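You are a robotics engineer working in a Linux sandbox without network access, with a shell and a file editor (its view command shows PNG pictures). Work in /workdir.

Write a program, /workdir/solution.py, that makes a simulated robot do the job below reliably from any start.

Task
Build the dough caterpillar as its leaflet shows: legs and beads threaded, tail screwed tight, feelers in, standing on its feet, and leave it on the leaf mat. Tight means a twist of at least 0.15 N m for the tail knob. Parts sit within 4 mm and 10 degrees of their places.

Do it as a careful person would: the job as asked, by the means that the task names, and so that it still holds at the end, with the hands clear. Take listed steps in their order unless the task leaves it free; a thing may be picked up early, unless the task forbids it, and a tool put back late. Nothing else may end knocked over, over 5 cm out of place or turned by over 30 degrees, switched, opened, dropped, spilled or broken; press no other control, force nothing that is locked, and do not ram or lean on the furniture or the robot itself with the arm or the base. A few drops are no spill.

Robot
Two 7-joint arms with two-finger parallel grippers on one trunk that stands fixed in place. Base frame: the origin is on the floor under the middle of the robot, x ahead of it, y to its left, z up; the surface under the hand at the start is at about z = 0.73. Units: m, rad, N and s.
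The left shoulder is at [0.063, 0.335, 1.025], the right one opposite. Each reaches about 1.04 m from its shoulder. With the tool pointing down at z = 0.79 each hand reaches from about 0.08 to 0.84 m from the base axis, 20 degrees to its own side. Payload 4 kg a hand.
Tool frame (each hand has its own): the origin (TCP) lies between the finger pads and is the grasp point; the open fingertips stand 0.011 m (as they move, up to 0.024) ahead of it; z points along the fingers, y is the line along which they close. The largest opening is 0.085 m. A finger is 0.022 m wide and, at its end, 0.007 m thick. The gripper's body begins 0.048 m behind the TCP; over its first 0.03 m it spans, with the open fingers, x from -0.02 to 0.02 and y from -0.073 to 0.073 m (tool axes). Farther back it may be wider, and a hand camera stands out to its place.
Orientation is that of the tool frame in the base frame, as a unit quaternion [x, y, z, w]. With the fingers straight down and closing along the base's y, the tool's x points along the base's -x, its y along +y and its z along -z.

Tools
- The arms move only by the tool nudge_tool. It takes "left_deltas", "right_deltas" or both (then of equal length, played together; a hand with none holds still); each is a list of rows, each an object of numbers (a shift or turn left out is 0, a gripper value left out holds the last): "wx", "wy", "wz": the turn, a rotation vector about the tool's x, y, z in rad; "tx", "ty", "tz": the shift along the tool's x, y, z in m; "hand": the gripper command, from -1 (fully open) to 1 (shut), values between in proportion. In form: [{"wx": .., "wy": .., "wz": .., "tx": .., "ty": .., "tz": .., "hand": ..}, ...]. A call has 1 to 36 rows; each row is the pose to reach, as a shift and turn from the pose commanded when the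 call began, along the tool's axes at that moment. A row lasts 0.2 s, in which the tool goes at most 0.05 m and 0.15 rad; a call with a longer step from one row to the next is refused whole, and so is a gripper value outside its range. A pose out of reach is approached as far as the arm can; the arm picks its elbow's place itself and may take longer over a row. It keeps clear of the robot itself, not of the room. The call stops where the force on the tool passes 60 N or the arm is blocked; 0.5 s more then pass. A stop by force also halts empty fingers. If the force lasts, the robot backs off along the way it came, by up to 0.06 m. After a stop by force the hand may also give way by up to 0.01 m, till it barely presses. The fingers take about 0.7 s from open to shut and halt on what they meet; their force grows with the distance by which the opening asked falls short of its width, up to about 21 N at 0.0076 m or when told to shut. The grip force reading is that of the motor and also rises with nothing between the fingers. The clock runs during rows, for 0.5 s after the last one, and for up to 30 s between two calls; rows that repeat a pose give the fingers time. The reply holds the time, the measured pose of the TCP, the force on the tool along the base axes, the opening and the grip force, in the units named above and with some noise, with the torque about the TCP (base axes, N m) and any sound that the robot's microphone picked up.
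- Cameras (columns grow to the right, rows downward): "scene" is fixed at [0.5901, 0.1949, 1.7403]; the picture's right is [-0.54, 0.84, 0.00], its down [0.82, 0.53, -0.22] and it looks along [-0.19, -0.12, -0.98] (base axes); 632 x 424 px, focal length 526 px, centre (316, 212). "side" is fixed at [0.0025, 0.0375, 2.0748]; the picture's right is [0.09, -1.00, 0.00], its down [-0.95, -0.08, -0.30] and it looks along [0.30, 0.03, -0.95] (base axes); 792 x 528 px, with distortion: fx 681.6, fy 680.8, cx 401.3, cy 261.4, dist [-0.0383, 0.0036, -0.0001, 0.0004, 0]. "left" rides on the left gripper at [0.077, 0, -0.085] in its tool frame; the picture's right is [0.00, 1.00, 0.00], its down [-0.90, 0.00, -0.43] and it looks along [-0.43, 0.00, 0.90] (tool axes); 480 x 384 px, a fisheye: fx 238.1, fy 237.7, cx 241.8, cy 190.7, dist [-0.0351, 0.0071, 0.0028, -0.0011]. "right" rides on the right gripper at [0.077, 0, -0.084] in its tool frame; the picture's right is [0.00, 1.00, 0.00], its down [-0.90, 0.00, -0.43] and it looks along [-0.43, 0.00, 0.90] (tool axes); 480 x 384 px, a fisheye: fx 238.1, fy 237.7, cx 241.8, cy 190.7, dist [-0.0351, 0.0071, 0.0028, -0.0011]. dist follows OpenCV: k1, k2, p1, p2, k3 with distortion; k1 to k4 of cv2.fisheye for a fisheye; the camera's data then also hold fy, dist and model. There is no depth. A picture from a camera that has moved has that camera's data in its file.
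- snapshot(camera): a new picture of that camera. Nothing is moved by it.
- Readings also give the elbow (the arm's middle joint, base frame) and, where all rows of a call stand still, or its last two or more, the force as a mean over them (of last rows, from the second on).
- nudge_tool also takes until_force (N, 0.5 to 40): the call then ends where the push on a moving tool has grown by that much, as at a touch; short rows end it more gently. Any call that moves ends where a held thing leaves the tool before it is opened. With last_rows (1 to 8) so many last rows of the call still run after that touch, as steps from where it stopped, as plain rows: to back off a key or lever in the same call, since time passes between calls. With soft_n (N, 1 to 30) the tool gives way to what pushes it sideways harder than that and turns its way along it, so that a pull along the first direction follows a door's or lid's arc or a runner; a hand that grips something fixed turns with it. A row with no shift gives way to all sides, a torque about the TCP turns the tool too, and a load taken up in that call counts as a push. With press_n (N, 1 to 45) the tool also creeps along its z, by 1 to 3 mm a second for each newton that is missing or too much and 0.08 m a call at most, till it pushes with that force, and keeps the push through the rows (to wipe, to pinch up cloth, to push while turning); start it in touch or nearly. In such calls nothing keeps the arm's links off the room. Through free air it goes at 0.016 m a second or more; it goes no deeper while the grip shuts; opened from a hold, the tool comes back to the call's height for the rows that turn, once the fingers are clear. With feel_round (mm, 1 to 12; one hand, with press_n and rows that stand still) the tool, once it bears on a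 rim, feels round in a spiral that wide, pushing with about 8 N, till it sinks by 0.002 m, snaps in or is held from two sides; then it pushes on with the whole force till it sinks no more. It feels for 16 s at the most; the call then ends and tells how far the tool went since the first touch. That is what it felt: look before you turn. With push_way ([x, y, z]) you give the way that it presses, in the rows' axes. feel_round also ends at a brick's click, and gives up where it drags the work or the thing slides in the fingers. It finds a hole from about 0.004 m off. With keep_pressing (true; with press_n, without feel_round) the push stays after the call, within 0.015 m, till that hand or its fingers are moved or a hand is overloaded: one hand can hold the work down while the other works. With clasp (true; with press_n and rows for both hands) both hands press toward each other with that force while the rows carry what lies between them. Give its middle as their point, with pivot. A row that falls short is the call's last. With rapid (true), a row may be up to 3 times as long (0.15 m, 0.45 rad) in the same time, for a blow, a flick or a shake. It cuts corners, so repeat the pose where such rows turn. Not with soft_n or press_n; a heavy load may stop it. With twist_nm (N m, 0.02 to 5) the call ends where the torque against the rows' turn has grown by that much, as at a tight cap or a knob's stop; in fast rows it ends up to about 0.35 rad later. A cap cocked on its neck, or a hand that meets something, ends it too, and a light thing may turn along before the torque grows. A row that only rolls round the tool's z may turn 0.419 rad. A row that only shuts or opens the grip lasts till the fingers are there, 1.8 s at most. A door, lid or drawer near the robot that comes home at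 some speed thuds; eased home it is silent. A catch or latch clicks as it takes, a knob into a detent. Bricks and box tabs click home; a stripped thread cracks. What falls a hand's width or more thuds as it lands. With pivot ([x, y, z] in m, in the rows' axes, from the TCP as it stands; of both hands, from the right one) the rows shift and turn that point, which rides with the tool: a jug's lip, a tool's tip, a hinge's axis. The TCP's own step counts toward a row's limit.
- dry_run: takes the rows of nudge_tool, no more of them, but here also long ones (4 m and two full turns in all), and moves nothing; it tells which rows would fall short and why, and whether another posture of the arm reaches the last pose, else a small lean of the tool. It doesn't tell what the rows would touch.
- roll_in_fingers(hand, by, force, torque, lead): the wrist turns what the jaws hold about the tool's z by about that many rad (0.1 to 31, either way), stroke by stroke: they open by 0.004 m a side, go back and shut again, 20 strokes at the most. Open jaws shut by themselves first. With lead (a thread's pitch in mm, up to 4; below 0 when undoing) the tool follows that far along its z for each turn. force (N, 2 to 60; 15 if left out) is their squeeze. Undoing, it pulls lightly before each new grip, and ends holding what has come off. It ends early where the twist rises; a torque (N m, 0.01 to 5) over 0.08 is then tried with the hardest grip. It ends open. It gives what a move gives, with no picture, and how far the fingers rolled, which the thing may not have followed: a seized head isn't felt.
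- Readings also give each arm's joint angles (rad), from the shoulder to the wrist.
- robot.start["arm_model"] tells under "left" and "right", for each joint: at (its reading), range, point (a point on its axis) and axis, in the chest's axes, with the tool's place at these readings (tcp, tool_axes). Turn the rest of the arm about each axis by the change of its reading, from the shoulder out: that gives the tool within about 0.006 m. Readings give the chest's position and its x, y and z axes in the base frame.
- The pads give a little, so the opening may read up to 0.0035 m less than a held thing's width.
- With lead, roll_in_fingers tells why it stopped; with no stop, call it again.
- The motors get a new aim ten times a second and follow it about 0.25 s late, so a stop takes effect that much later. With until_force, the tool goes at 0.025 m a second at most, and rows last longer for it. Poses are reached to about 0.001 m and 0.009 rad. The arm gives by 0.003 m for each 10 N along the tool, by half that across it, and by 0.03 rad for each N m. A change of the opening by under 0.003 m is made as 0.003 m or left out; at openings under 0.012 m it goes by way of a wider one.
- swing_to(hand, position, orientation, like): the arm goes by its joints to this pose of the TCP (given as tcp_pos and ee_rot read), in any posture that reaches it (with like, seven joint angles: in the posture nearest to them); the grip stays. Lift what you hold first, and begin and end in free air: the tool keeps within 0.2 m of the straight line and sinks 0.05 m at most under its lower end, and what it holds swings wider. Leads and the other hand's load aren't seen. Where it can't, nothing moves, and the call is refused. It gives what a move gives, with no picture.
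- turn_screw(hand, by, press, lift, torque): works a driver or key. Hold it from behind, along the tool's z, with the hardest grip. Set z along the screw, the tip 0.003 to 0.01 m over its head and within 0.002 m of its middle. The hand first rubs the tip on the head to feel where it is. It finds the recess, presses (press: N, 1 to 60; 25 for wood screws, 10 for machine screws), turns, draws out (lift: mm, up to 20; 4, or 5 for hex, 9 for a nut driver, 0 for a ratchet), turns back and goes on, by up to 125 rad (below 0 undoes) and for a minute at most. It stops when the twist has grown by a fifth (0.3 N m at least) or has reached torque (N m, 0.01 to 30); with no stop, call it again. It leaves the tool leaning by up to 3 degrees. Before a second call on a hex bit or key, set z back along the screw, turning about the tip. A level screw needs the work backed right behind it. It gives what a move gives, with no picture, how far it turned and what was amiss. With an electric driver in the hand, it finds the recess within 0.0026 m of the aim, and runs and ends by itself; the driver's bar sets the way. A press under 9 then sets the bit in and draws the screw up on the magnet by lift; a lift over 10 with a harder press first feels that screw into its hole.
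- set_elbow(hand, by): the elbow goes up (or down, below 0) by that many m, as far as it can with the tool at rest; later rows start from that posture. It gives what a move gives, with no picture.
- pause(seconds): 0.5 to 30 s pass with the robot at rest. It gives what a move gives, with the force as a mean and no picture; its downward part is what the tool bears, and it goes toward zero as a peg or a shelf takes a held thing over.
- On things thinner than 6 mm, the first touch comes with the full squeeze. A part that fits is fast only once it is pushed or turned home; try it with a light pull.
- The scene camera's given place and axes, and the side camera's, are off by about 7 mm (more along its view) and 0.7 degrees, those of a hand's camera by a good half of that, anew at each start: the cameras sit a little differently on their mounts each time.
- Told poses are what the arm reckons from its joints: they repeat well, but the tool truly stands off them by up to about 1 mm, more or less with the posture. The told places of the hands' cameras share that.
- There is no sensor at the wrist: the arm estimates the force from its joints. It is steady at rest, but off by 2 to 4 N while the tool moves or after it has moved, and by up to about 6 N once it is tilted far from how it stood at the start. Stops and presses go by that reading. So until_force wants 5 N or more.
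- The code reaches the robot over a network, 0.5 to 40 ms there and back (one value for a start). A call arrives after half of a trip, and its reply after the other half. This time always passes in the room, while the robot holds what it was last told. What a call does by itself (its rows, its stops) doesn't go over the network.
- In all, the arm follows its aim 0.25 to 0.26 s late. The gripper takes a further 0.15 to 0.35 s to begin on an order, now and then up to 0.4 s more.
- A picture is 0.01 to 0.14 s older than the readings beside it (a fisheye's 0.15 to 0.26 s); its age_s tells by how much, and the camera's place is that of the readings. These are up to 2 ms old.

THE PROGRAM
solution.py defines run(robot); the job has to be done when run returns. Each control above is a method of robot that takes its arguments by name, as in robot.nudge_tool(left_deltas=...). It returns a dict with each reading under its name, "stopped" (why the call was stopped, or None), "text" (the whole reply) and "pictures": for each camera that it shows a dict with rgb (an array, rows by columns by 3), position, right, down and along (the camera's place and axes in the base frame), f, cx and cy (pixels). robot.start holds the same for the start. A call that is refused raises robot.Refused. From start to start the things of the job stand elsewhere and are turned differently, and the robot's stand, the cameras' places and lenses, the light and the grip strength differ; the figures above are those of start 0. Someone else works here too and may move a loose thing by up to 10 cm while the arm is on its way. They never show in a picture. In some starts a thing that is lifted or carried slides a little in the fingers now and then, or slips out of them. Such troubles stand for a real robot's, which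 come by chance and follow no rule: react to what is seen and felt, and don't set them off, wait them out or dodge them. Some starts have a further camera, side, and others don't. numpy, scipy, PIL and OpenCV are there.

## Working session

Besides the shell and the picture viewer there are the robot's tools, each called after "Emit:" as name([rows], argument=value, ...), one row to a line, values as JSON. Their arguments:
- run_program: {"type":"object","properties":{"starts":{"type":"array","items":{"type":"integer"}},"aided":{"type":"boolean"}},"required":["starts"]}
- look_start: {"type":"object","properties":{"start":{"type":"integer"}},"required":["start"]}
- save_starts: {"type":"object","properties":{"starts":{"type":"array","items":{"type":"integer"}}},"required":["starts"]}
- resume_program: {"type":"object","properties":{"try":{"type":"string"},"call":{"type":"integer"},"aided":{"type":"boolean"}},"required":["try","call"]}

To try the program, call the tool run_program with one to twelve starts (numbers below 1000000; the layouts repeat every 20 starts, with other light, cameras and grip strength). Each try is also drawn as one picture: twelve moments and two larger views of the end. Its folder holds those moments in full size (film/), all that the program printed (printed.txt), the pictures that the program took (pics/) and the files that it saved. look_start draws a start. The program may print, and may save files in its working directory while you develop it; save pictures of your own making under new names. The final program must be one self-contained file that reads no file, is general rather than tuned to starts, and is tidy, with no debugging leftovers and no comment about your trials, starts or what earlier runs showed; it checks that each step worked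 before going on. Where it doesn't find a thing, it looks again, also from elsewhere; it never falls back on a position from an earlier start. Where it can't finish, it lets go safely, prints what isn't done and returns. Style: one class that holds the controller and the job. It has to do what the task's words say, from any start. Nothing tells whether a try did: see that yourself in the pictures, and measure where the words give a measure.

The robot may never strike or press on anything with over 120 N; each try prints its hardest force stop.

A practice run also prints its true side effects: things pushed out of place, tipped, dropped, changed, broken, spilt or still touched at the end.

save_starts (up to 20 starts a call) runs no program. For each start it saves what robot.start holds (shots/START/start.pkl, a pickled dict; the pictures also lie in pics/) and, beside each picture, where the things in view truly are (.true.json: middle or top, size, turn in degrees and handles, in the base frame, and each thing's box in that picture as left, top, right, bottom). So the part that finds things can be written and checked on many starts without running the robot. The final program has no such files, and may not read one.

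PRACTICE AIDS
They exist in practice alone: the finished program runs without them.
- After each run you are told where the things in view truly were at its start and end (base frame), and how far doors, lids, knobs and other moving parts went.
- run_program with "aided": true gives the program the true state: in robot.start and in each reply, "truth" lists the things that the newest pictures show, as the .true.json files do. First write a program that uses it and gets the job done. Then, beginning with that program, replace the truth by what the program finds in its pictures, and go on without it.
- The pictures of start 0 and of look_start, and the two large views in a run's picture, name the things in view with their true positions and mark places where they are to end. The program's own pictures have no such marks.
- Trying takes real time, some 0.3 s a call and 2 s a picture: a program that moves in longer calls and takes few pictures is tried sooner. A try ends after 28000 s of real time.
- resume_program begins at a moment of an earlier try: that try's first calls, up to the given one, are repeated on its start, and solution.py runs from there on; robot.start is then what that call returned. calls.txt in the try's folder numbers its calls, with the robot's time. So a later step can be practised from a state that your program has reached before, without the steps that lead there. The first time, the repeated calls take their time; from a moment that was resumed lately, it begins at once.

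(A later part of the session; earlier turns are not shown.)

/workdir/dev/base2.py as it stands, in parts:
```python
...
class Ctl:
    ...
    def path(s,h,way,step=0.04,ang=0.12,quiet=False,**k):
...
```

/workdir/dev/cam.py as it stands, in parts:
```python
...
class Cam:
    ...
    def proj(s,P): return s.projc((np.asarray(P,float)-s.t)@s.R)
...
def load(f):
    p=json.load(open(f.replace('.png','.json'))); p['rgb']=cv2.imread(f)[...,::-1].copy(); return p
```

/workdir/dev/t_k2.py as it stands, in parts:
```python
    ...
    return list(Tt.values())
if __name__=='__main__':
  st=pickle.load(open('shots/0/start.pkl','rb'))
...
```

View /workdir/v/a.png

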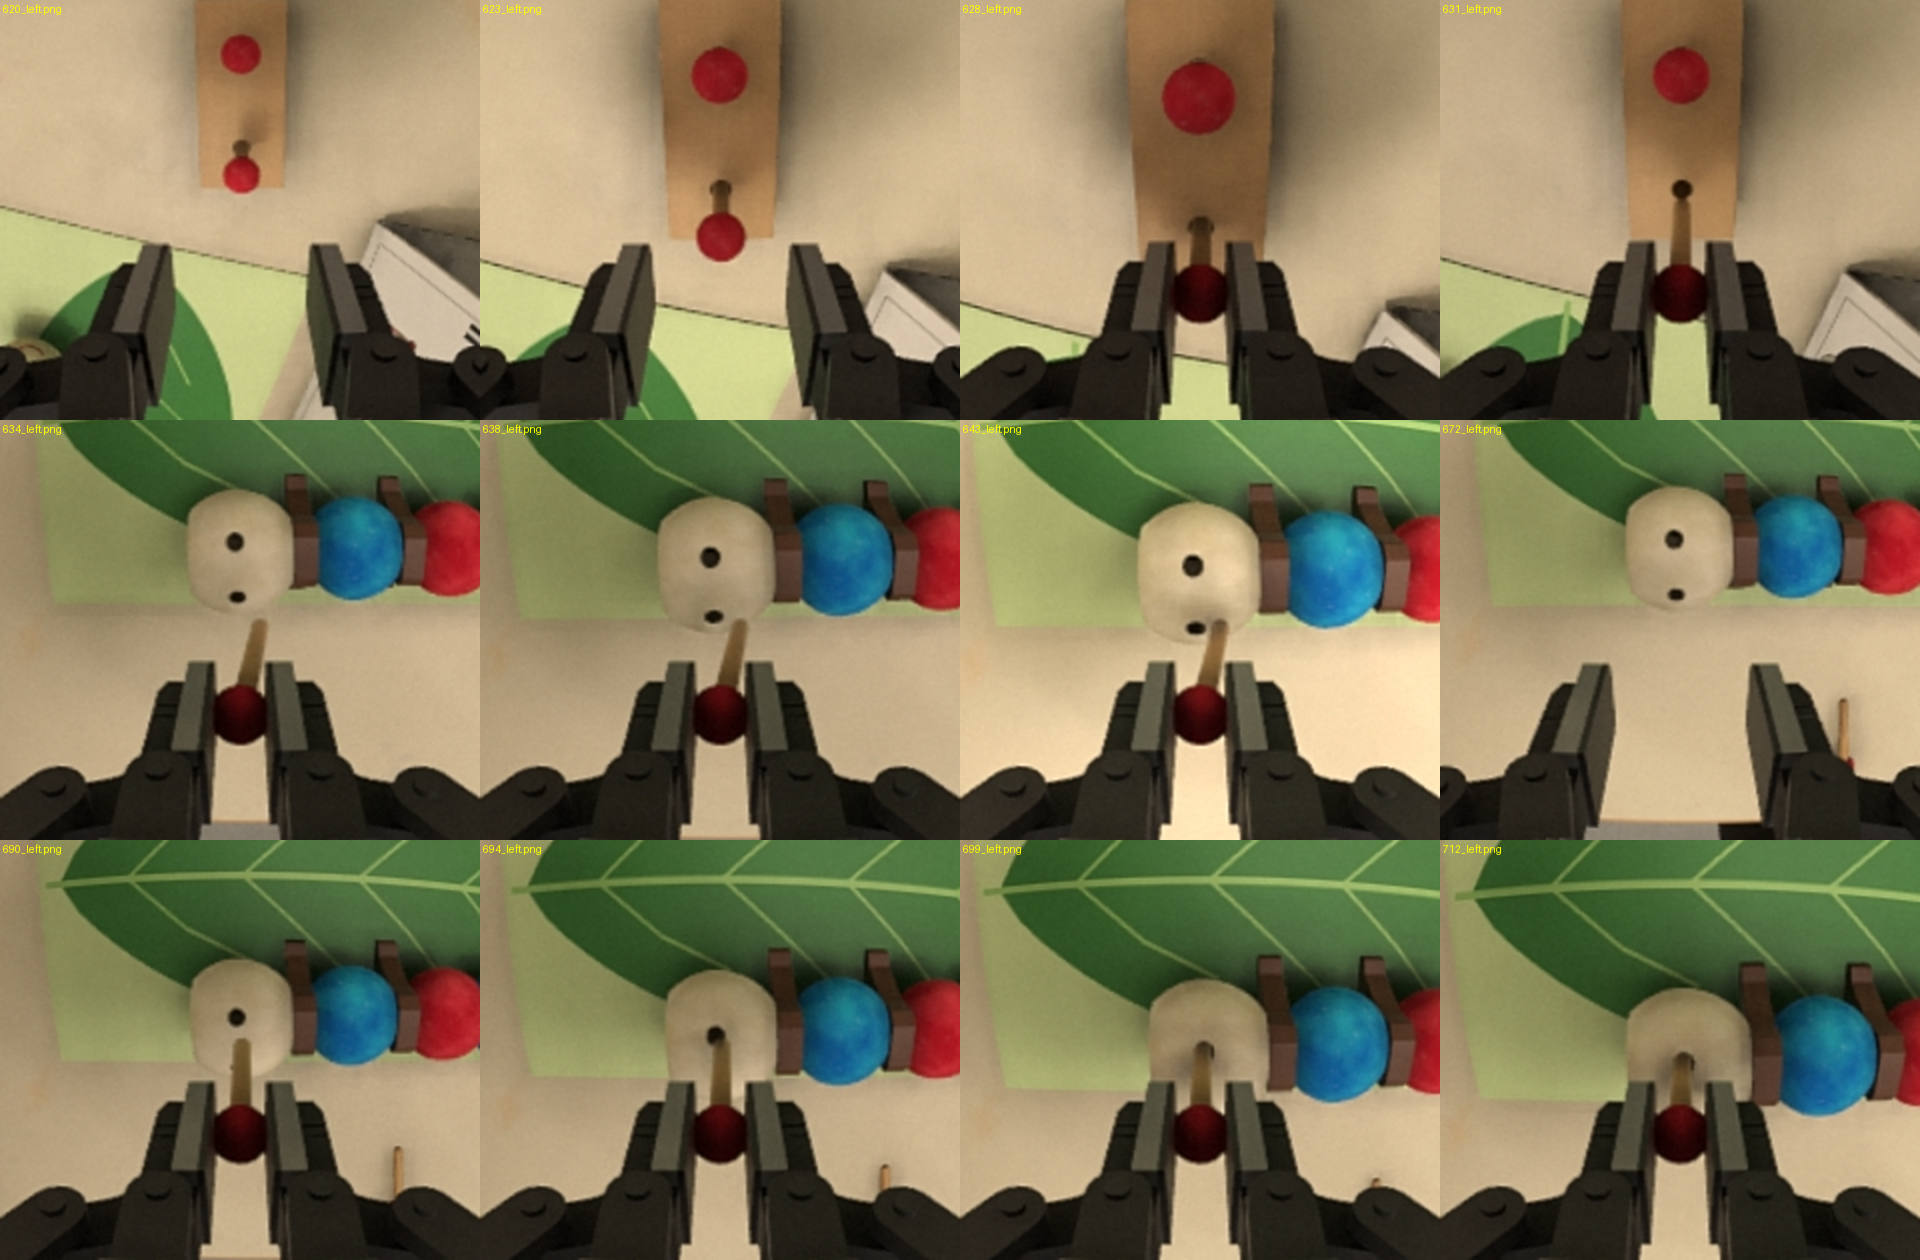

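```bash
cd /workdir && cat dev/ex8.py; grep -n -B8 -A12 -i 'left the tool' runs/00[7-9]_start0/printed.txt | cut -c1-260 | head -60; ls runs/009_start0/*.pkl | xargs -n1 basename | tr '\n' ' '
```

```text
def run(robot):
    c=Ctl(robot); A=lambda h,l=0:aim(h*DEG,l*DEG); u=lambda a:along(a*DEG)
    c.up('left'); c.up('right')
    c.move('right',(PARK['right'],A(-180))); c.up('right')
    c.move('left',(PARK['left'],A(-180))); c.up('left')
    c.still('left','park'); c.still('right','park')
    # head to the work spot
    hd=np.array([0.524,-0.005,0]); S=np.array([0.50,0.0,0])
    c.hand('left',0.04)
    c.move('left',(hd+[-0.08,0.02,1.03],A(-186))); c.still('left','headnear')
    c.exact('left',hd+1.03*UP,A(-186)); c.still('left','headover')
    c.move('left',(hd+0.972*UP,None),speed=0.05); c.still('left','headpre'); c.hand('left',0); c.still('left','headgrip'); print(c.near(hd))
    c.move('left',(hd+0.976*UP,None),(S+0.976*UP,A(-180)),speed=0.03,spin=0.2)
    c.exact('left',S+0.9725*UP,A(-180),speed=0.01); c.hand('left',0.04)
    c.move('left',(S+1.03*UP,None),speed=0.05); c.still('left','headset'); print(c.near(S))
    c.move('left',(PARK['left'],A(-180)))
    def thread(h,P,head,t,head2,off,w,wg,zrest,half,leg):
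        while True:
            R=A(head,t); R2=A(head2,t); o=yawed(head*DEG)@off; o2=yawed(head2*DEG)@off
            c.move(h,(P+o+0.14*UP,R)); c.hand(h,w+0.02); c.still(h,'high'); c.exact(h,P+o+0.04*UP,R); c.still(h,'above')
            tt=c.thing('leg piece' if leg else 'dough bead',P); print('   is',tt['centre'],tt['yaw'],tt['tilt'])
            c.exact(h,P+o,R,speed=0.05); c.still(h,'pre'); c.hand(h,wg)
            st=c.move(h,(P+o+0.05*UP,R),speed=0.1); c.still(h,'held'); print('   held',c.near(P,0.03))
            th=c.thing('caterpillar head',S); hd=np.array([*th['centre'][:2],0])
            d=-u(head2) if t else (P-hd)*[1,1,0]/np.hypot(*(P-hd)[:2])
            if not st: st=c.move(h,(hd+0.11*d+0.80*UP+o2,R2),(hd+0.10*d+0.93*UP+o2,R2),(hd+0.05*d+(1.005+half)*UP+o2,R2),speed=0.15)
            if not st: c.still(h,'beside'); st=c.exact(h,hd+(1.003+half)*UP+o2,R2,speed=0.05)
            if not st: break
            c.move(h,([0.40,c.pose(h)[0][1],1.08],None)); c.still(h); c.still('scene'); print(c.truth)
            t_=c.thing('leg piece' if leg else 'dough bead',c.pose(h)[0]); print('again',t_)
            raise RuntimeError
        c.still(h,'over'); print('   over',c.near(hd,0.03))
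        if leg:
            tt=c.thing('leg piece',hd); e=hd-(np.array(tt['centre'])-0.01*u(tt['yaw'])); e[2]=0; print('leg error',e); hd=hd+e
            c.exact(h,hd+(1.003+half)*UP+o2,R2)
        for dx,dy in [(0,0),(1,0),(-1,0),(0,1),(0,-1),(1,1),(-1,1),(1,-1),(-1,-1),(2,0),(-2,0)]:
            d=np.array([dx,dy,0])*0.001
            c.exact(h,hd+d+(1.000+half)*UP+o2,R2,quiet=True); f0=c.last[h+'_contact_force'][2]
            c.move(h,(hd+d+(0.992+half)*UP+o2,R2),speed=0.01)
            if c.last[h+'_contact_force'][2]-f0<5: break
        zend=max(zrest+0.002,0.952-off[2] if t==0 else 0)
        c.move(h,(hd+d+0.965*UP+o2,R2),speed=0.02,until_force=7); c.still(h,'on'); print('   on',c.near(hd,0.03))
        if zend<0.965: c.move(h,(hd+d+zend*UP+o2,R2),speed=0.025,until_force=7)
        c.still(h,'low'); print('   low',c.near(hd,0.03))
        c.hand(h,w+0.015)
        p=c.pose(h)[0]
        if t: c.move(h,(p-0.075*u(head2)+0.01*UP,None),(p-0.075*u(head2)+0.06*UP,None),speed=0.1)
        else: c.move(h,(np.r_[p[:2],1.04],None),(np.r_[p[:2],1.04]+[-0.12,0.05 if h=='left' else -0.05,0],None),speed=0.1)
        c.still(h,'after'); print('   after',c.near(hd,0.03))
    def off_t(t,z): return -A(0,t)[:,2]*z
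    legT=np.array([-0.006-0.006,0,0.0243+0.001-0.005])
    thread('right',np.array([0.357,0.102,0.735])-0.01*u(-11),-11,40,0,legT,0.028,0,0.779,0.005,True)
    thread('right',np.array([0.356,-0.029,0.748]),-20,40,-10,off_t(40,0.012),0.044,0.038,0.802,0.018,False)
    thread('right',np.array([0.504,-0.218,0.748]),-45,40,-10,off_t(40,0.012),0.044,0.038,0.838,0.018,False)
    thread('right',np.array([0.337,-0.226,0.735])-0.01*u(-5),-185,0,-180,np.array([0.0075,0,0.0195]),0.028,0,0.861,0.005,True)
    thread('right',np.array([0.379,-0.119,0.748]),-130,0,-130,off_t(0,0.012),0.044,0.038,0.884,0.018,False)
    c.move('right',(PARK['right'],A(-180)))
    thread('left',np.array([0.315,0.179,0.748]),120,0,120,off_t(0,0.012),0.044,0.038,0.920,0.018,False)
    thread('left',np.array([0.366,0.314,0.735])-0.01*u(188),188,0,0,np.array([-0.0075,0,0.0195]),0.028,0,0.943,0.005,True)
    thread('left',np.array([0.44,0.284,0.748]),120,0,120,off_t(0,0.012),0.044,0.038,0.966,0.018,False)
runs/007_start0/printed.txt-2-right grip 0.037 -> 0.0389 3.4
runs/007_start0/printed.txt-3-    106.0 0.0389 3.4 [(array([ -0.8,   0. , -12.1]), 0)]
runs/007_start0/printed.txt-4-right to [ 0.379 -0.119  0.8  ] err [ 0.5 -0.2  0.4] [0.23 0.   0.11] J [-0.171, 1.021, -1.262, 2.025, 1.159, 1.087, 1.477] F [0.3, 0.5, -1.2]
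runs/007_start0/printed.txt-5-    106.9 0.0389 2.7 [(array([ -0.5,   0.2, -12.4]), 0)]
runs/007_start0/printed.txt-6-right to [ 0.379 -0.119  0.9  ] err [ 0.2  1.4 -0.4] [0.   0.23 0.11] J [-0.248, 0.88, -1.449, 1.908, 0.925, 1.267, 1.63] F [0.9, -0.2, -0.9]
runs/007_start0/printed.txt-7-    108.8 0.0389 2.4 [(array([ -0.2,  -0.4, -11.6]), 1)]
runs/007_start0/printed.txt-8-right to [ 0.379 -0.119  1.05 ] err [ 0.3 -0.1  0.2] [0.23 0.11 0.  ] J [-0.323, 0.709, -1.651, 1.609, 0.703, 1.592, 1.808] F [1.4, 0.1, -2.4]
runs/007_start0/printed.txt-9-    110.1 0.0389 2.8 [(array([ -0.3,   0.1, -12.2]), 1)]
runs/007_start0/printed.txt:10:stopped stopped in row 2 (right hand): the held thing left the tool; the commanded pose is now the measured one
runs/007_start0/printed.txt-11-right to [ 0.4152 -0.0905  1.05  ] err [-0.1 -0.2 -1. ] [-0.46  0.    0.11] J [-0.18, 0.754, -1.545, 1.468, 0.756, 1.635, 1.843] F [0.8, -0.7, -1.3]
runs/007_start0/printed.txt-12-    111.2 0.0367 0.1 []
runs/007_start0/printed.txt-13-right to [ 0.4515 -0.062   1.05  ] err [-0.1 -0.2 -0.4] [0.11 0.23 0.23] J [-0.063, 0.806, -1.468, 1.307, 0.803, 1.681, 1.897] F [0.6, -0.2, 0.2]
runs/007_start0/printed.txt-14-    112.1 0.0367 0.0 []
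runs/007_start0/printed.txt-15-right to [ 0.4878 -0.0335  1.05  ] err [ 0.3  0.1 -0.3] [-0.23 -0.11 -0.34] J [0.065, 0.859, -1.389, 1.126, 0.857, 1.733, 1.953] F [-0.1, 0.4, 0.0]
runs/007_start0/printed.txt-16-    113.2 0.0367 0.1 []
runs/007_start0/printed.txt-17-right to [ 0.524 -0.005  1.05 ] err [-0.2 -0.4  1.3] [0.34 0.   0.11] J [0.185, 0.916, -1.328, 0.911, 0.908, 1.791, 2.053] F [0.2, 0.4, -0.8]
runs/007_start0/printed.txt-18-    114.9 0.0367 0.0 []
runs/007_start0/printed.txt-19-right to [ 0.4515 -0.062   1.05  ] err [-0.6  0.1  0.8] [-0.11 -0.23  0.  ] J [-0.061, 0.798, -1.463, 1.312, 0.805, 1.676, 1.892] F [1.4, 0.3, -1.1]
runs/007_start0/printed.txt-20-    116.0 0.0367 0.1 []
runs/007_start0/printed.txt-21-right to [ 0.379 -0.119  1.05 ] err [ 0.5  0.2 -0.2] [-0.23  0.    0.  ] J [-0.316, 0.7, -1.635, 1.607, 0.698, 1.588, 1.813] F [1.1, 0.1, -0.7]
runs/007_start0/printed.txt-22-    117.9 0.0367 0.3 []
--
runs/008_start0/printed.txt-95-[('caterp', [0.537, -0.003, 0.864], -19.0, 0)]
runs/008_start0/printed.txt-96-right to [ 0.379 -0.119  0.92 ] err [-1.2  0.1  0.9] [ 0.16 -0.16  0.32] J [-0.23, 1.136, -1.787, 1.888, 1.096, 1.623, -0.143] F [1.0, 1.0, 0.6] []
runs/008_start0/printed.txt-97-right grip 0.064 -> 0.0641 0.1 []
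runs/008_start0/printed.txt-98-right to [ 0.379 -0.119  0.8  ] err [ 0.1 -0.1  0. ] [-0.24 -0.08  0.16] J [-0.199, 1.325, -1.583, 2.025, 1.344, 1.478, -0.241] F [0.3, 0.6, -0.6] []
runs/008_start0/printed.txt-99-right to [ 0.379 -0.119  0.76 ] err [-0.5 -0.5  0.6] [-0.08 -0.08  0.16] J [-0.192, 1.391, -1.511, 2.047, 1.438, 1.438, -0.269] F [0.0, 0.8, -0.3] []
runs/008_start0/printed.txt-100-right grip 0.039 -> 0.04 1.8 []
runs/008_start0/printed.txt-101-right to [ 0.379 -0.119  0.82 ] err [-0.6 -0.7  1.3] [ 0.   -0.16  0.16] J [-0.208, 1.283, -1.616, 2.012, 1.293, 1.491, -0.225] F [1.0, -0.1, -2.5] []
runs/008_start0/printed.txt-102-   held [('dough ', [0.378, -0.119, 0.808], 86.0, 0)]
runs/008_start0/printed.txt:103:STOP stopped in row 4 (right hand): the held thing left the tool; the commanded pose is now the measured one ['stopped in row 4 (right hand): the held thing left the tool; the commanded pose is now the measured one']
runs/008_start0/printed.txt:104:right to [ 0.454 -0.005  1.035] err [ -20.9  -30.  -175.7] [-0.16 -0.    0.16] J [-0.012, 1.262, -1.609, 1.651, 1.26, 1.585, -0.072] F [0.2, 0.1, -0.5] ['stopped in row 4 (right hand): the held thing left the tool; the commanded
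runs/008_start0/printed.txt-105-STOP None ['right hand out of reach, approached as far as the arm can: row 5 (row 5: the arm would meet the other arm; short by 0.012 m and 0.0 rad)']
runs/008_start0/printed.txt-106-right to [ 0.4   -0.035  1.08 ] err [  6.9   0.1 -49. ] [ 0.08 -0.24  0.  ] J [0.0, 0.942, -1.698, 1.426, 0.958, 1.759, 0.045] F [0.9, 0.0, -0.1] ['right hand out of reach, approached as far as the arm can: row 5 (row 5: the arm
runs/008_start0/printed.txt-107-[{'name': 'leaf mat', 'top': [0.535, 0.04, 0.732], 'size': [0.4, 0.2], 'yaw': -90.0}, {'name': 'caterpillar head', 'centre': [0.537, -0.003, 0.864], 'size': [0.054, 0.054, 0.265], 'yaw': -19.0, 'tilt': 0, 'foot_top_z': [0.732, 0
runs/008_start0/printed.txt-108-again {'name': 'dough bead', 'centre': [0.413, -0.036, 0.752], 'size': [0.044, 0.044, 0.036], 'yaw': -124.0, 'tilt': 80, 'foot_top_z': [0.722, 0.782]}
runs/008_start0/printed.txt-109-right to [ 0.413 -0.036  0.924] err [-0.6 -0.7 -0.5] [-0.16  0.32  0.16] J [-0.023, 1.089, -1.604, 1.621, 1.082, 1.578, -0.037] F [0.8, -0.7, 1.4] []
runs/008_start0/printed.txt-110-right grip 0.064 -> 0.0641 0.0 []
runs/008_start0/printed.txt-111-right to [ 0.413 -0.036  0.804] err [-0.9 -0.8 -0.5] [-0.08  0.24  0.16] J [-0.007, 1.258, -1.452, 1.759, 1.276, 1.401, -0.133] F [0.5, 0.9, -1.4] []
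runs/008_start0/printed.txt-112-right to [ 0.413 -0.036  0.764] err [-1.4 -0.3 -0.7] [-0.    0.32  0.16] J [0.002, 1.321, -1.395, 1.78, 1.351, 1.351, -0.161] F [1.5, 0.4, -1.2] []
runs/008_start0/printed.txt-113-right grip 0.039 -> 0.0389 0.1 []
runs/008_start0/printed.txt-114-right to [ 0.413 -0.036  0.824] err [-0.5 -0.2  0.3] [-0.    0.16  0.08] J [-0.012, 1.229, -1.48, 1.744, 1.241, 1.428, -0.119] F [0.2, 1.6, -2.0] []
runs/008_start0/printed.txt-115-   held [('dough ', [0.409, -0.036, 0.751], -90.0, 90)]
runs/008_start0/printed.txt-116-right to [ 0.454 -0.005  1.035] err [-0.4  0.  -0.2] [-0.    0.32  0.08] J [0.105, 0.948, -1.562, 1.203, 0.974, 1.777, 0.202] F [-0.2, 0.5, -1.7] []
--
runs/008_start0/printed.txt-151-left to [0.225  0.2752 1.04  ] err [ 118.9  -48.2 -128.4] [0. 0. 0.] J [1.117, 1.417, 2.309, 2.197, -0.979, 2.054, -3.058] F [-0.6, 1.6, -1.1] ['left hand out of reach, approached as far as the arm can: row 3 (row 3: joint 6, 7 
runs/008_start0/printed.txt-152-[('caterp', [0.537, -0.003, 0.864], -19.0, 0)]
runs/008_start0/printed.txt-153-STOP None ['left hand out of reach, approached as far as the arm can: row 1 (row 1: joint 6, 7 at its end (1 is at the shoulder); short by 0.003 m and 0.105 rad)']
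runs/008_start0/printed.txt-154-left to [0.3833 0.3164 0.9145] err [-39.3 -88.1  -3.1] [   0.12   -1.65 -119.02] J [1.112, 1.419, 2.309, 2.197, -0.979, 2.054, -3.061] F [-0.7, -0.1, -0.9] ['left hand out of reach, approached as far as the arm can: row 1 (row 1
runs/008_start0/printed.txt-155-left grip 0.048 -> 0.0482 0.0 []
runs/008_start0/printed.txt-156-left to [0.3833 0.3164 0.7945] err [-0.3  0.5 -0.1] [-0.13  0.19 -0.  ] J [0.883, 1.461, 1.861, 2.285, -1.309, 1.735, -2.911] F [1.1, -1.3, 1.7] []
runs/008_start0/printed.txt-157-left to [0.3833 0.3164 0.7545] err [0.1 0.3 5.9] [0.18 0.54 0.09] J [0.885, 1.538, 1.787, 2.297, -1.407, 1.724, -2.92] F [-3.4, -0.4, 17.4] []
runs/008_start0/printed.txt-158-left grip 0 -> 0.0 11.4 []
runs/008_start0/printed.txt:159:STOP stopped in row 3 (left hand): the held thing left the tool; the commanded pose is now the measured one ['stopped in row 3 (left hand): the held thing left the tool; the commanded pose is now the measured one']
runs/008_start0/printed.txt:160:left to [0.3833 0.3164 0.8145] err [ -0.4   0.5 -26.2] [-0.19 -0.13 -0.  ] J [0.883, 1.475, 1.852, 2.295, -1.33, 1.735, -2.906] F [1.8, -0.7, -0.9] ['stopped in row 3 (left hand): the held thing left the tool; the commanded pose
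runs/008_start0/printed.txt-161-   held [('leg pi', [0.384, 0.308, 0.735], -173.0, 0)]
runs/008_start0/printed.txt-162-STOP None ['left hand out of reach, approached as far as the arm can: row 3 (row 3: joint 6, 7 at its end (1 is at the shoulder); short by 0.006 m and 0.14 rad)']
runs/008_start0/printed.txt-163-left to [ 0.4465 -0.0042  1.0295] err [ -63.5  315.5 -236.7] [-1.76  0.22 86.34] J [0.822, 1.691, 2.077, 2.288, -1.335, 2.049, -3.06] F [0.8, -0.1, -0.6] ['left hand out of reach, approached as far as the arm can: row 3 (row 3: 
runs/008_start0/printed.txt-164-STOP None ['left hand out of reach, approached as far as the arm can: row 1 (row 1: joint 6, 7 at its end (1 is at the shoulder); short by 0.007 m and 0.0 rad)']
runs/008_start0/printed.txt-165-left to [ 0.5165 -0.0042  1.0275] err [-132.9  314.  -232.1] [-0.24  0.1  -0.  ] J [0.824, 1.684, 2.08, 2.286, -1.328, 2.051, -3.061] F [-0.2, 0.2, -1.7] ['left hand out of reach, approached as far as the arm can: row 1 (row 1: 
snap_000_left_park.pkl snap_001_right_park.pkl snap_002_left_headnear.pkl snap_003_left_headover.pkl snap_004_left_headpre.pkl snap_005_left_headgrip.pkl snap_006_left_headset.pkl snap_007_right_high.pkl snap_008_right_above.pkl snap_009_right_pre.pkl snap_010_right_held.pkl snap_011_right_beside.pkl snap_012_right_over.pkl snap_013_right_on.pkl snap_014_right_low.pkl snap_015_right_after.pkl snap_016_right_high.pkl snap_017_right_above.pkl snap_018_right_pre.pkl snap_019_right_held.pkl snap_020_right_beside.pkl snap_021_right_over.pkl snap_022_right_on.pkl snap_023_right_low.pkl snap_024_right_after.pkl snap_025_right_high.pkl snap_026_right_above.pkl snap_027_right_pre.pkl snap_028_right_held.pkl snap_029_right_beside.pkl snap_030_right_over.pkl snap_031_right_on.pkl snap_032_right_low.pkl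 snap_033_right_after.pkl snap_034_right_high.pkl snap_035_right_above.pkl snap_036_right_pre.pkl snap_037_right_held.pkl snap_038_right_beside.pkl snap_039_right_over.pkl snap_040_right_on.pkl snap_041_right_low.pkl snap_042_right_after.pkl snap_043_right_high.pkl snap_044_right_above.pkl snap_045_right_pre.pkl snap_046_right_held.pkl snap_047_right_beside.pkl snap_048_right_over.pkl snap_049_right_on.pkl snap_050_right_low.pkl snap_051_right_after.pkl snap_052_left_high.pkl snap_053_left_above.pkl snap_054_left_pre.pkl snap_055_left_held.pkl snap_056_left_beside.pkl snap_057_left_over.pkl snap_058_left_on.pkl snap_059_left_low.pkl snap_060_left_after.pkl snap_061_left_high.pkl snap_062_left_above.pkl snap_063_left_pre.pkl snap_064_left_held.pkl snap_065_left_beside.pkl snap_066_left_over.pkl snap_067_left_on.pkl snap_068_left_low.pkl snap_069_left_after.pkl snap_070_left_high.pkl snap_071_left_above.pkl snap_072_left_pre.pkl snap_073_left_held.pkl snap_074_left_beside.pkl snap_075_left_over.pkl snap_076_left_on.pkl snap_077_left_low.pkl snap_078_left_after.pkl 
```

```bash
cd /workdir && cat > dev/snaps.py <<'E'
import sys,glob,pickle,cv2,numpy as np
def sheet(ims,cols,names=None):
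    h=max(i.shape[0] for i in ims); w=max(i.shape[1] for i in ims); rows=(len(ims)+cols-1)//cols
    m=np.zeros((rows*h,cols*w,3),np.uint8)
    for k,i in enumerate(ims):
        i=i.copy()
        if names: cv2.putText(i,str(names[k]),(3,13),0,0.45,(255,255,0),1)
        m[k//cols*h:k//cols*h+i.shape[0],k%cols*w:k%cols*w+i.shape[1]]=i
    return m
def snap(run,n): return pickle.load(open(glob.glob(f'/workdir/runs/{run:03d}_*/snap_{n:03d}_*')[0],'rb'))
if __name__=='__main__':
    cols=int(sys.argv[1]); ims=[];names=[]
    for a in sys.argv[2:]:
        r,n=map(int,a.split(':')); ims.append(snap(r,n)[0]['rgb']); names.append(a)
    cv2.imwrite('/workdir/v/a.png',sheet(ims,cols,names)[...,::-1])
E
python3 dev/snaps.py 4 9:0 9:2 9:3 9:6 9:7 9:8 9:9 9:10 9:11 9:12 9:13 9:15 9:16 9:18 9:20 9:21
```

```text
(no output)
```

View /workdir/v/a.png

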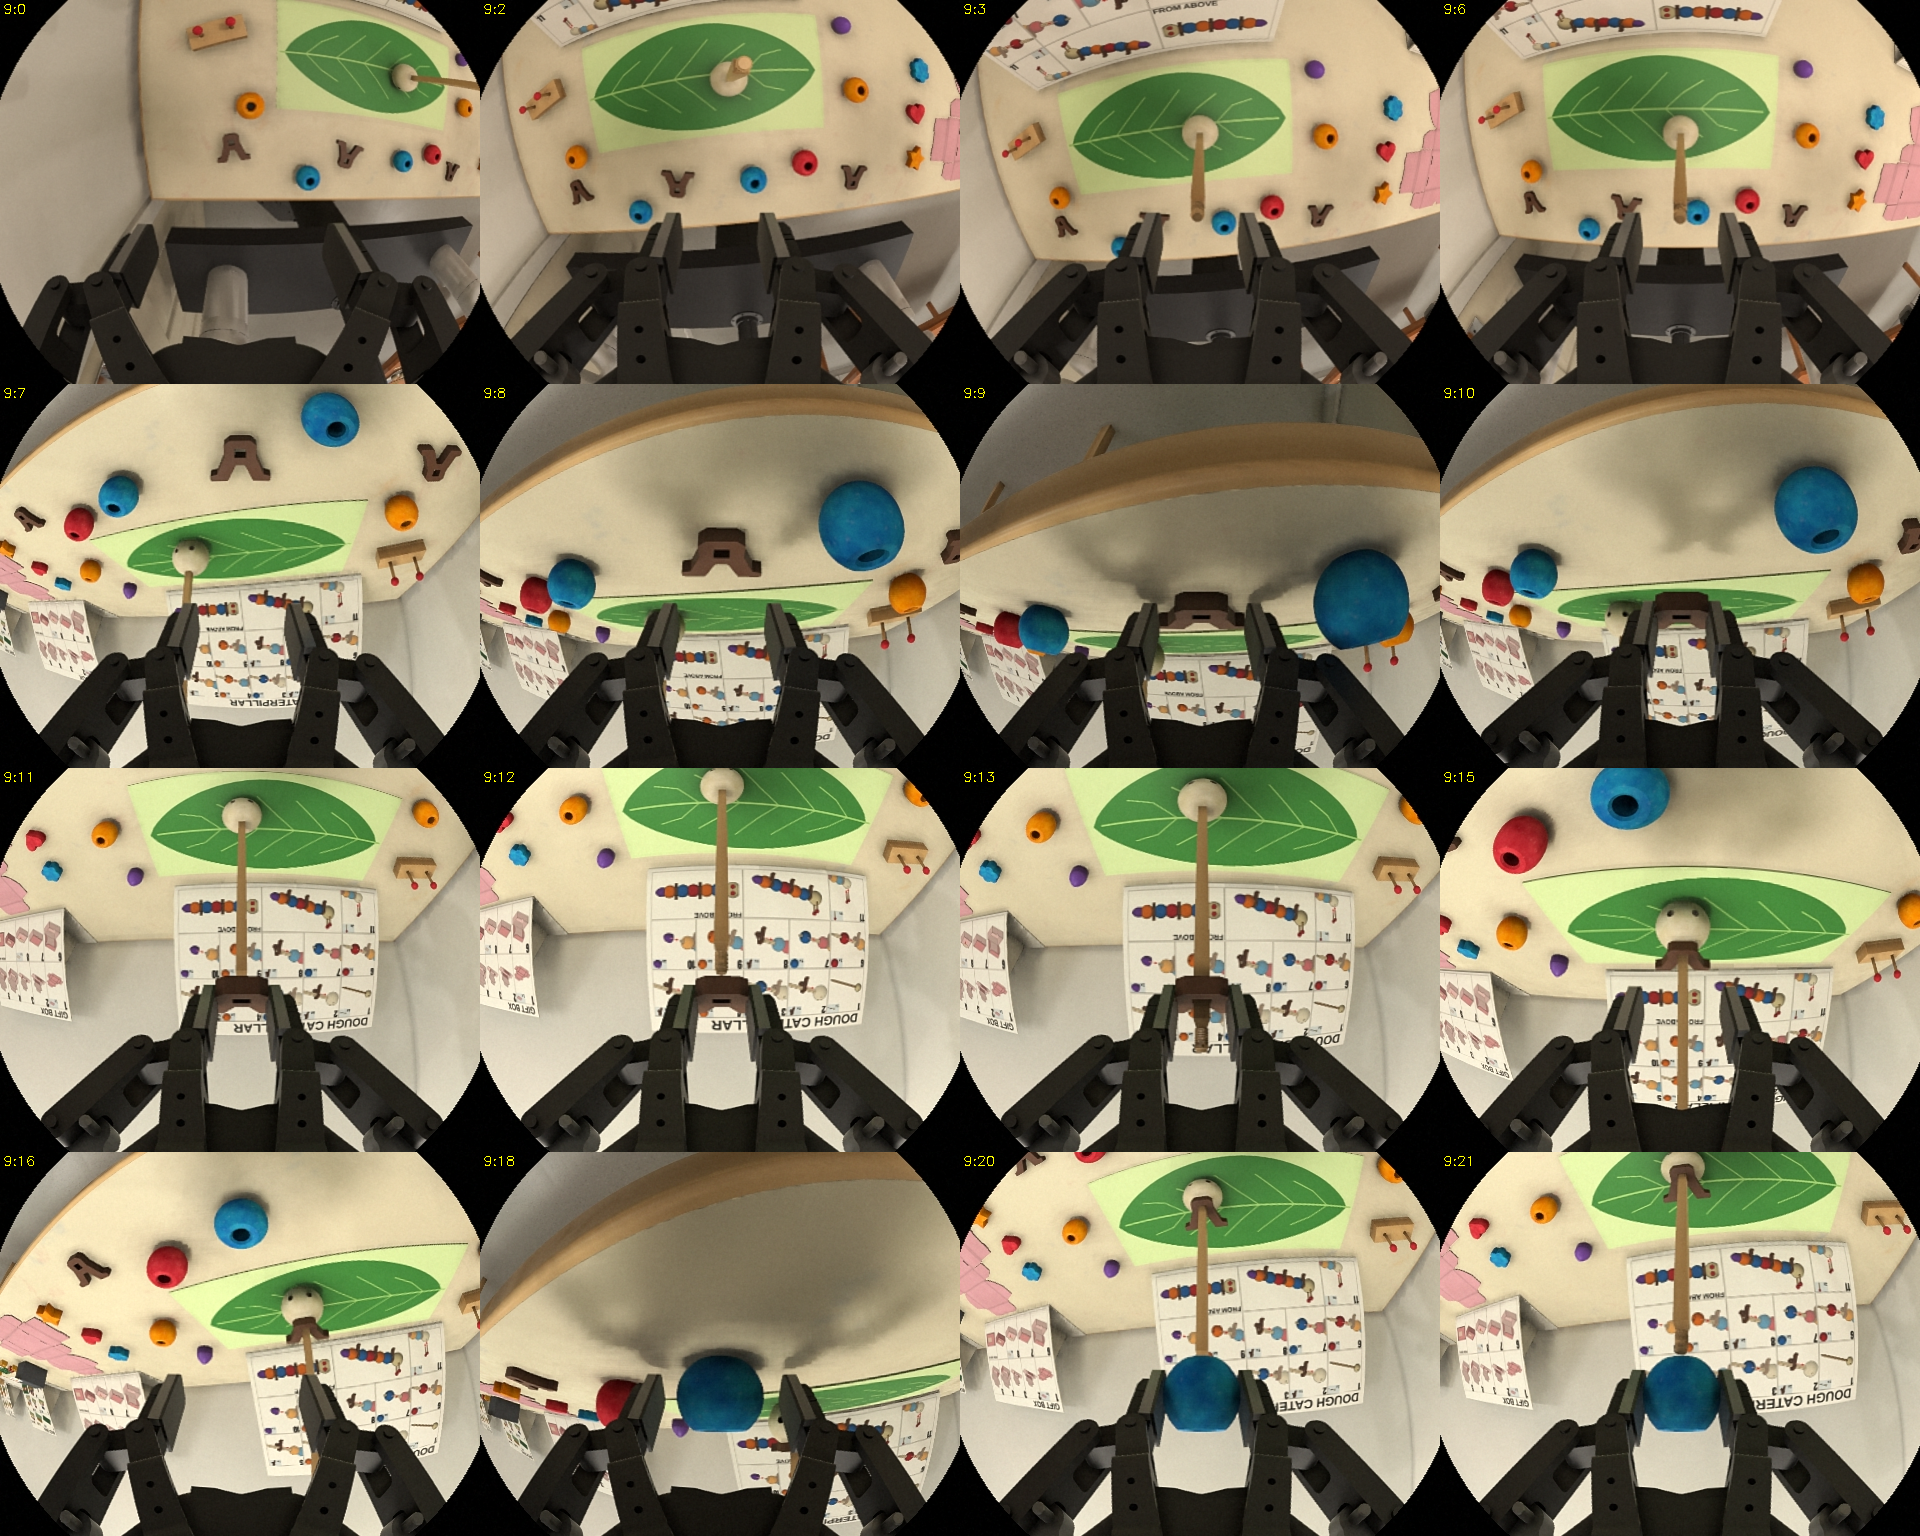

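```bash
cd /workdir && cat > v/t.py <<'E'
import sys; sys.path.insert(0,'dev')
from cam import *; from snaps import *
corr=np.r_[np.array([0.2,1,-1.1])/1000,np.radians([-0.08,0.09,-0.18])]
ims=[]
for n in range(79):
    p,rd,tr=snap(9,n)
    f=glob.glob(f'runs/009_*/snap_{n:03d}_*')[0]
    if 'right' not in f: continue
    c=Cam(p,corr)
    for t in tr:
        if t['name']=='leg piece' and t['centre'][2]<0.737:
            d=c.t-np.array(t['centre']); el=np.degrees(np.arcsin(d[2]/np.linalg.norm(d)))
            if np.linalg.norm(d)<0.25 and el>55:
                print(n,t['centre'],t['yaw'],np.linalg.norm(d),el)
                a=np.radians(t['yaw']); u=np.array([np.cos(a),np.sin(a),0]); v=np.array([-np.sin(a),np.cos(a),0])
                o=np.array(t['centre'])-0.01*u; o[2]=0.74
                g=np.arange(-400,400)/1e4
                P=o+(g[None,:,None]+0.01)*u-g[:,None,None]*v
                px=c.proj(P).astype('f4'); im=cv2.remap(p['rgb'],px[...,0],px[...,1],cv2.INTER_CUBIC)
                im=(255*(im/255.)**0.6).astype('u1')
                for k in range(0,800,50): im[k,::4]=(0,0,255); im[::4,k]=(0,0,255)
                ims.append(im)
cv2.imwrite('v/a.png',sheet(ims[:2],2)[...,::-1])
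E
python3 v/t.py
```

```text
25 [0.337, -0.226, 0.735] -5.0 0.21849918363266457 55.1754868389011
35 [0.337, -0.226, 0.735] -5.0 0.1568115952902552 68.61902834809452
36 [0.337, -0.226, 0.735] -5.0 0.12095685183581396 60.83389816890993
```

View /workdir/v/a.png

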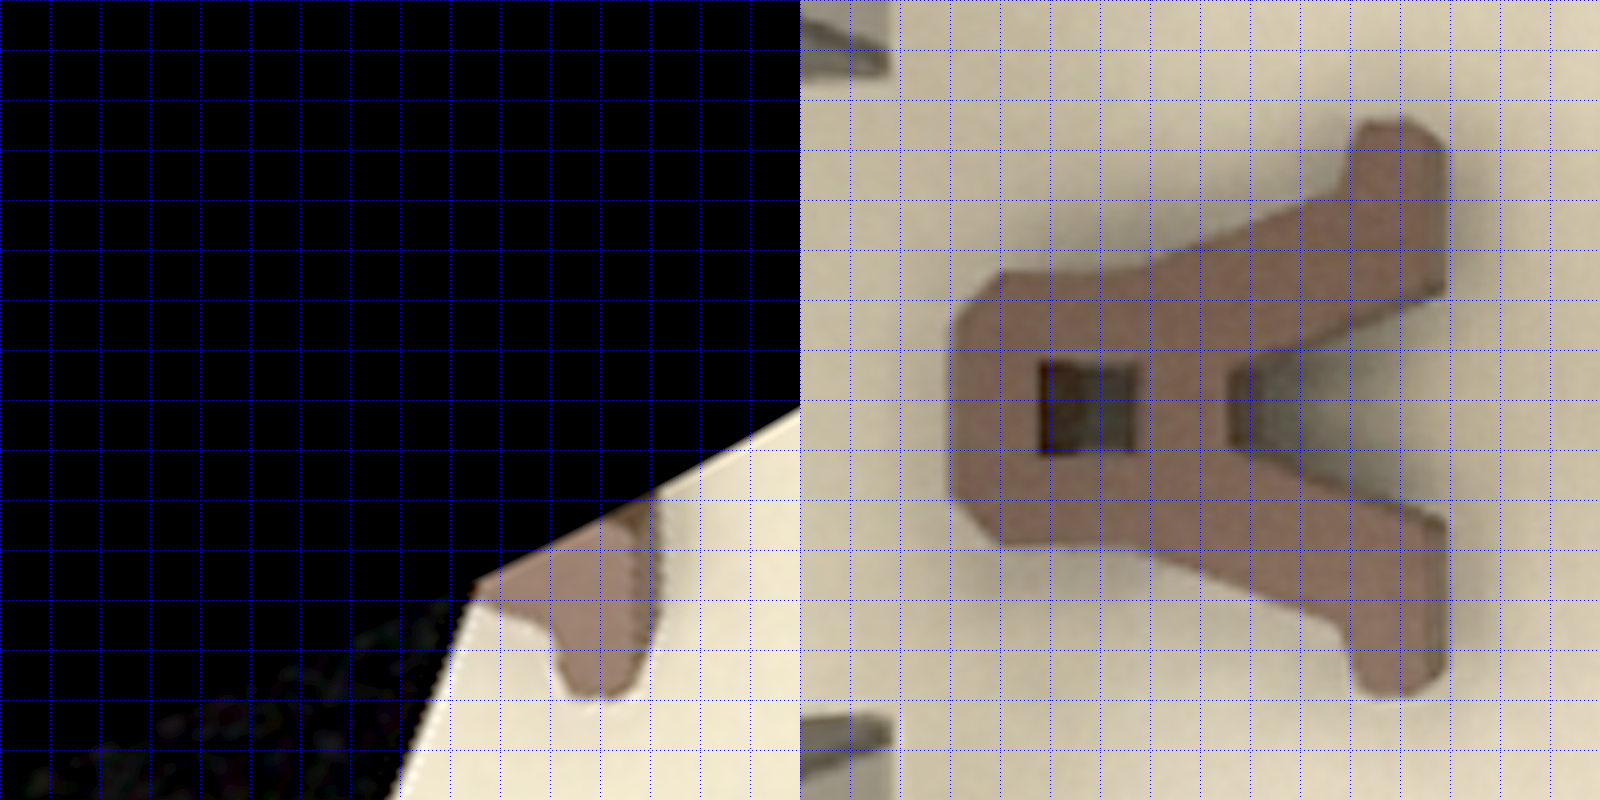

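```bash
cd /workdir && cat > v/t.py <<'E'
import sys; sys.path.insert(0,'dev')
from cam import *; from snaps import *
corr=np.r_[np.array([0.2,1,-1.1])/1000,np.radians([-0.08,0.09,-0.18])]
def rect(run,n,o,name=None):
    p,rd,tr=snap(run,n); f=glob.glob(f'runs/{run:03d}_*/snap_{n:03d}_*')[0]
    c=Cam(p,corr if 'right' in f else np.zeros(6)); o=np.array(o,float)
    if name:
        t=min([t for t in tr if t['name']==name],key=lambda t:np.linalg.norm(np.array(t['centre'][:2])-o[:2])); o[:2]=t['centre'][:2]
    d=o-c.t; print(f,o,np.linalg.norm(d),np.degrees(np.arcsin(-d[2]/np.linalg.norm(d))))
    v=np.cross(d,[0,0,1]); v/=np.linalg.norm(v); g=np.arange(-300,300)/1e4
    P=o+g[None,:,None]*v-g[:,None,None]*np.array([0,0,1])
    px=c.proj(P).astype('f4'); im=cv2.remap(p['rgb'],px[...,0],px[...,1],cv2.INTER_CUBIC)
    im=(255*(im/255.)**0.7).astype('u1')
    for k in range(0,600,50): im[k,::4]=(0,0,255); im[::4,k]=(0,0,255)
    return im
ims=[rect(9,18,[.356,-.029,.748],'dough bead'),rect(9,21,[.5,0,.975],'caterpillar head'),rect(9,15,[.5,0,.753],'caterpillar head'),rect(9,27,[.619,-.203,.747],'tail knob'),rect(9,13,[.5,0,.975],'caterpillar head'),rect(9,9,[.571,.314,.765],'feeler')]
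cv2.imwrite('v/a.png',sheet(ims,3)[...,::-1])
E
python3 v/t.py; ls runs/01[0-2]*/*.pkl | sed 's/runs.//' | tr '\n' ' '
```

```text
runs/009_start0/snap_018_right_pre.pkl [ 0.356 -0.029  0.748] 0.12469607978482022 11.78420917909811
runs/009_start0/snap_021_right_over.pkl [0.5   0.    0.975] 0.14202836049693776 30.63225780743513
runs/009_start0/snap_015_right_after.pkl [0.5   0.    0.753] 0.238108946862363 31.515006201048934
runs/009_start0/snap_027_right_pre.pkl [ 0.619 -0.203  0.747] 0.21448583192721915 7.033597548984966
runs/009_start0/snap_013_right_on.pkl [0.499 0.    0.975] 0.1302879328989191 11.6747250084168
runs/009_start0/snap_009_right_pre.pkl [0.571 0.314 0.765] 0.3947454371825299 1.1420047016319976
010_start0/snap_000_right_after.pkl 010_start0/snap_001_right_knobhigh.pkl 010_start0/snap_002_right_knob.pkl 011_start0/snap_000_right_knobpre.pkl 011_start0/snap_001_right_knobheld.pkl 011_start0/snap_002_left_side.pkl 011_start0/snap_003_left_headnear.pkl 011_start0/snap_004_left_headpre.pkl 011_start0/snap_005_left_headheld.pkl 011_start0/snap_006_right_beside.pkl 011_start0/snap_007_right_over.pkl 011_start0/snap_008_right_on.pkl 011_start0/snap_009_right_rolled.pkl 011_start0/snap_010_right_rolled.pkl 011_start0/snap_011_right_rolled.pkl 011_start0/snap_012_right_rolled.pkl 011_start0/snap_013_scene_.pkl 012_start0/snap_000_right_knobpre.pkl 012_start0/snap_001_right_knobheld.pkl 012_start0/snap_002_left_side.pkl 012_start0/snap_003_left_headnear.pkl 012_start0/snap_004_left_headpre.pkl 012_start0/snap_005_left_headheld.pkl 012_start0/snap_006_right_beside.pkl 012_start0/snap_007_right_over.pkl 012_start0/snap_008_right_on.pkl 012_start0/snap_009_right_rolled.pkl 012_start0/snap_010_right_rolled.pkl 012_start0/snap_011_right_rolled.pkl 012_start0/snap_012_right_rolled.pkl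 012_start0/snap_013_scene_.pkl 
```

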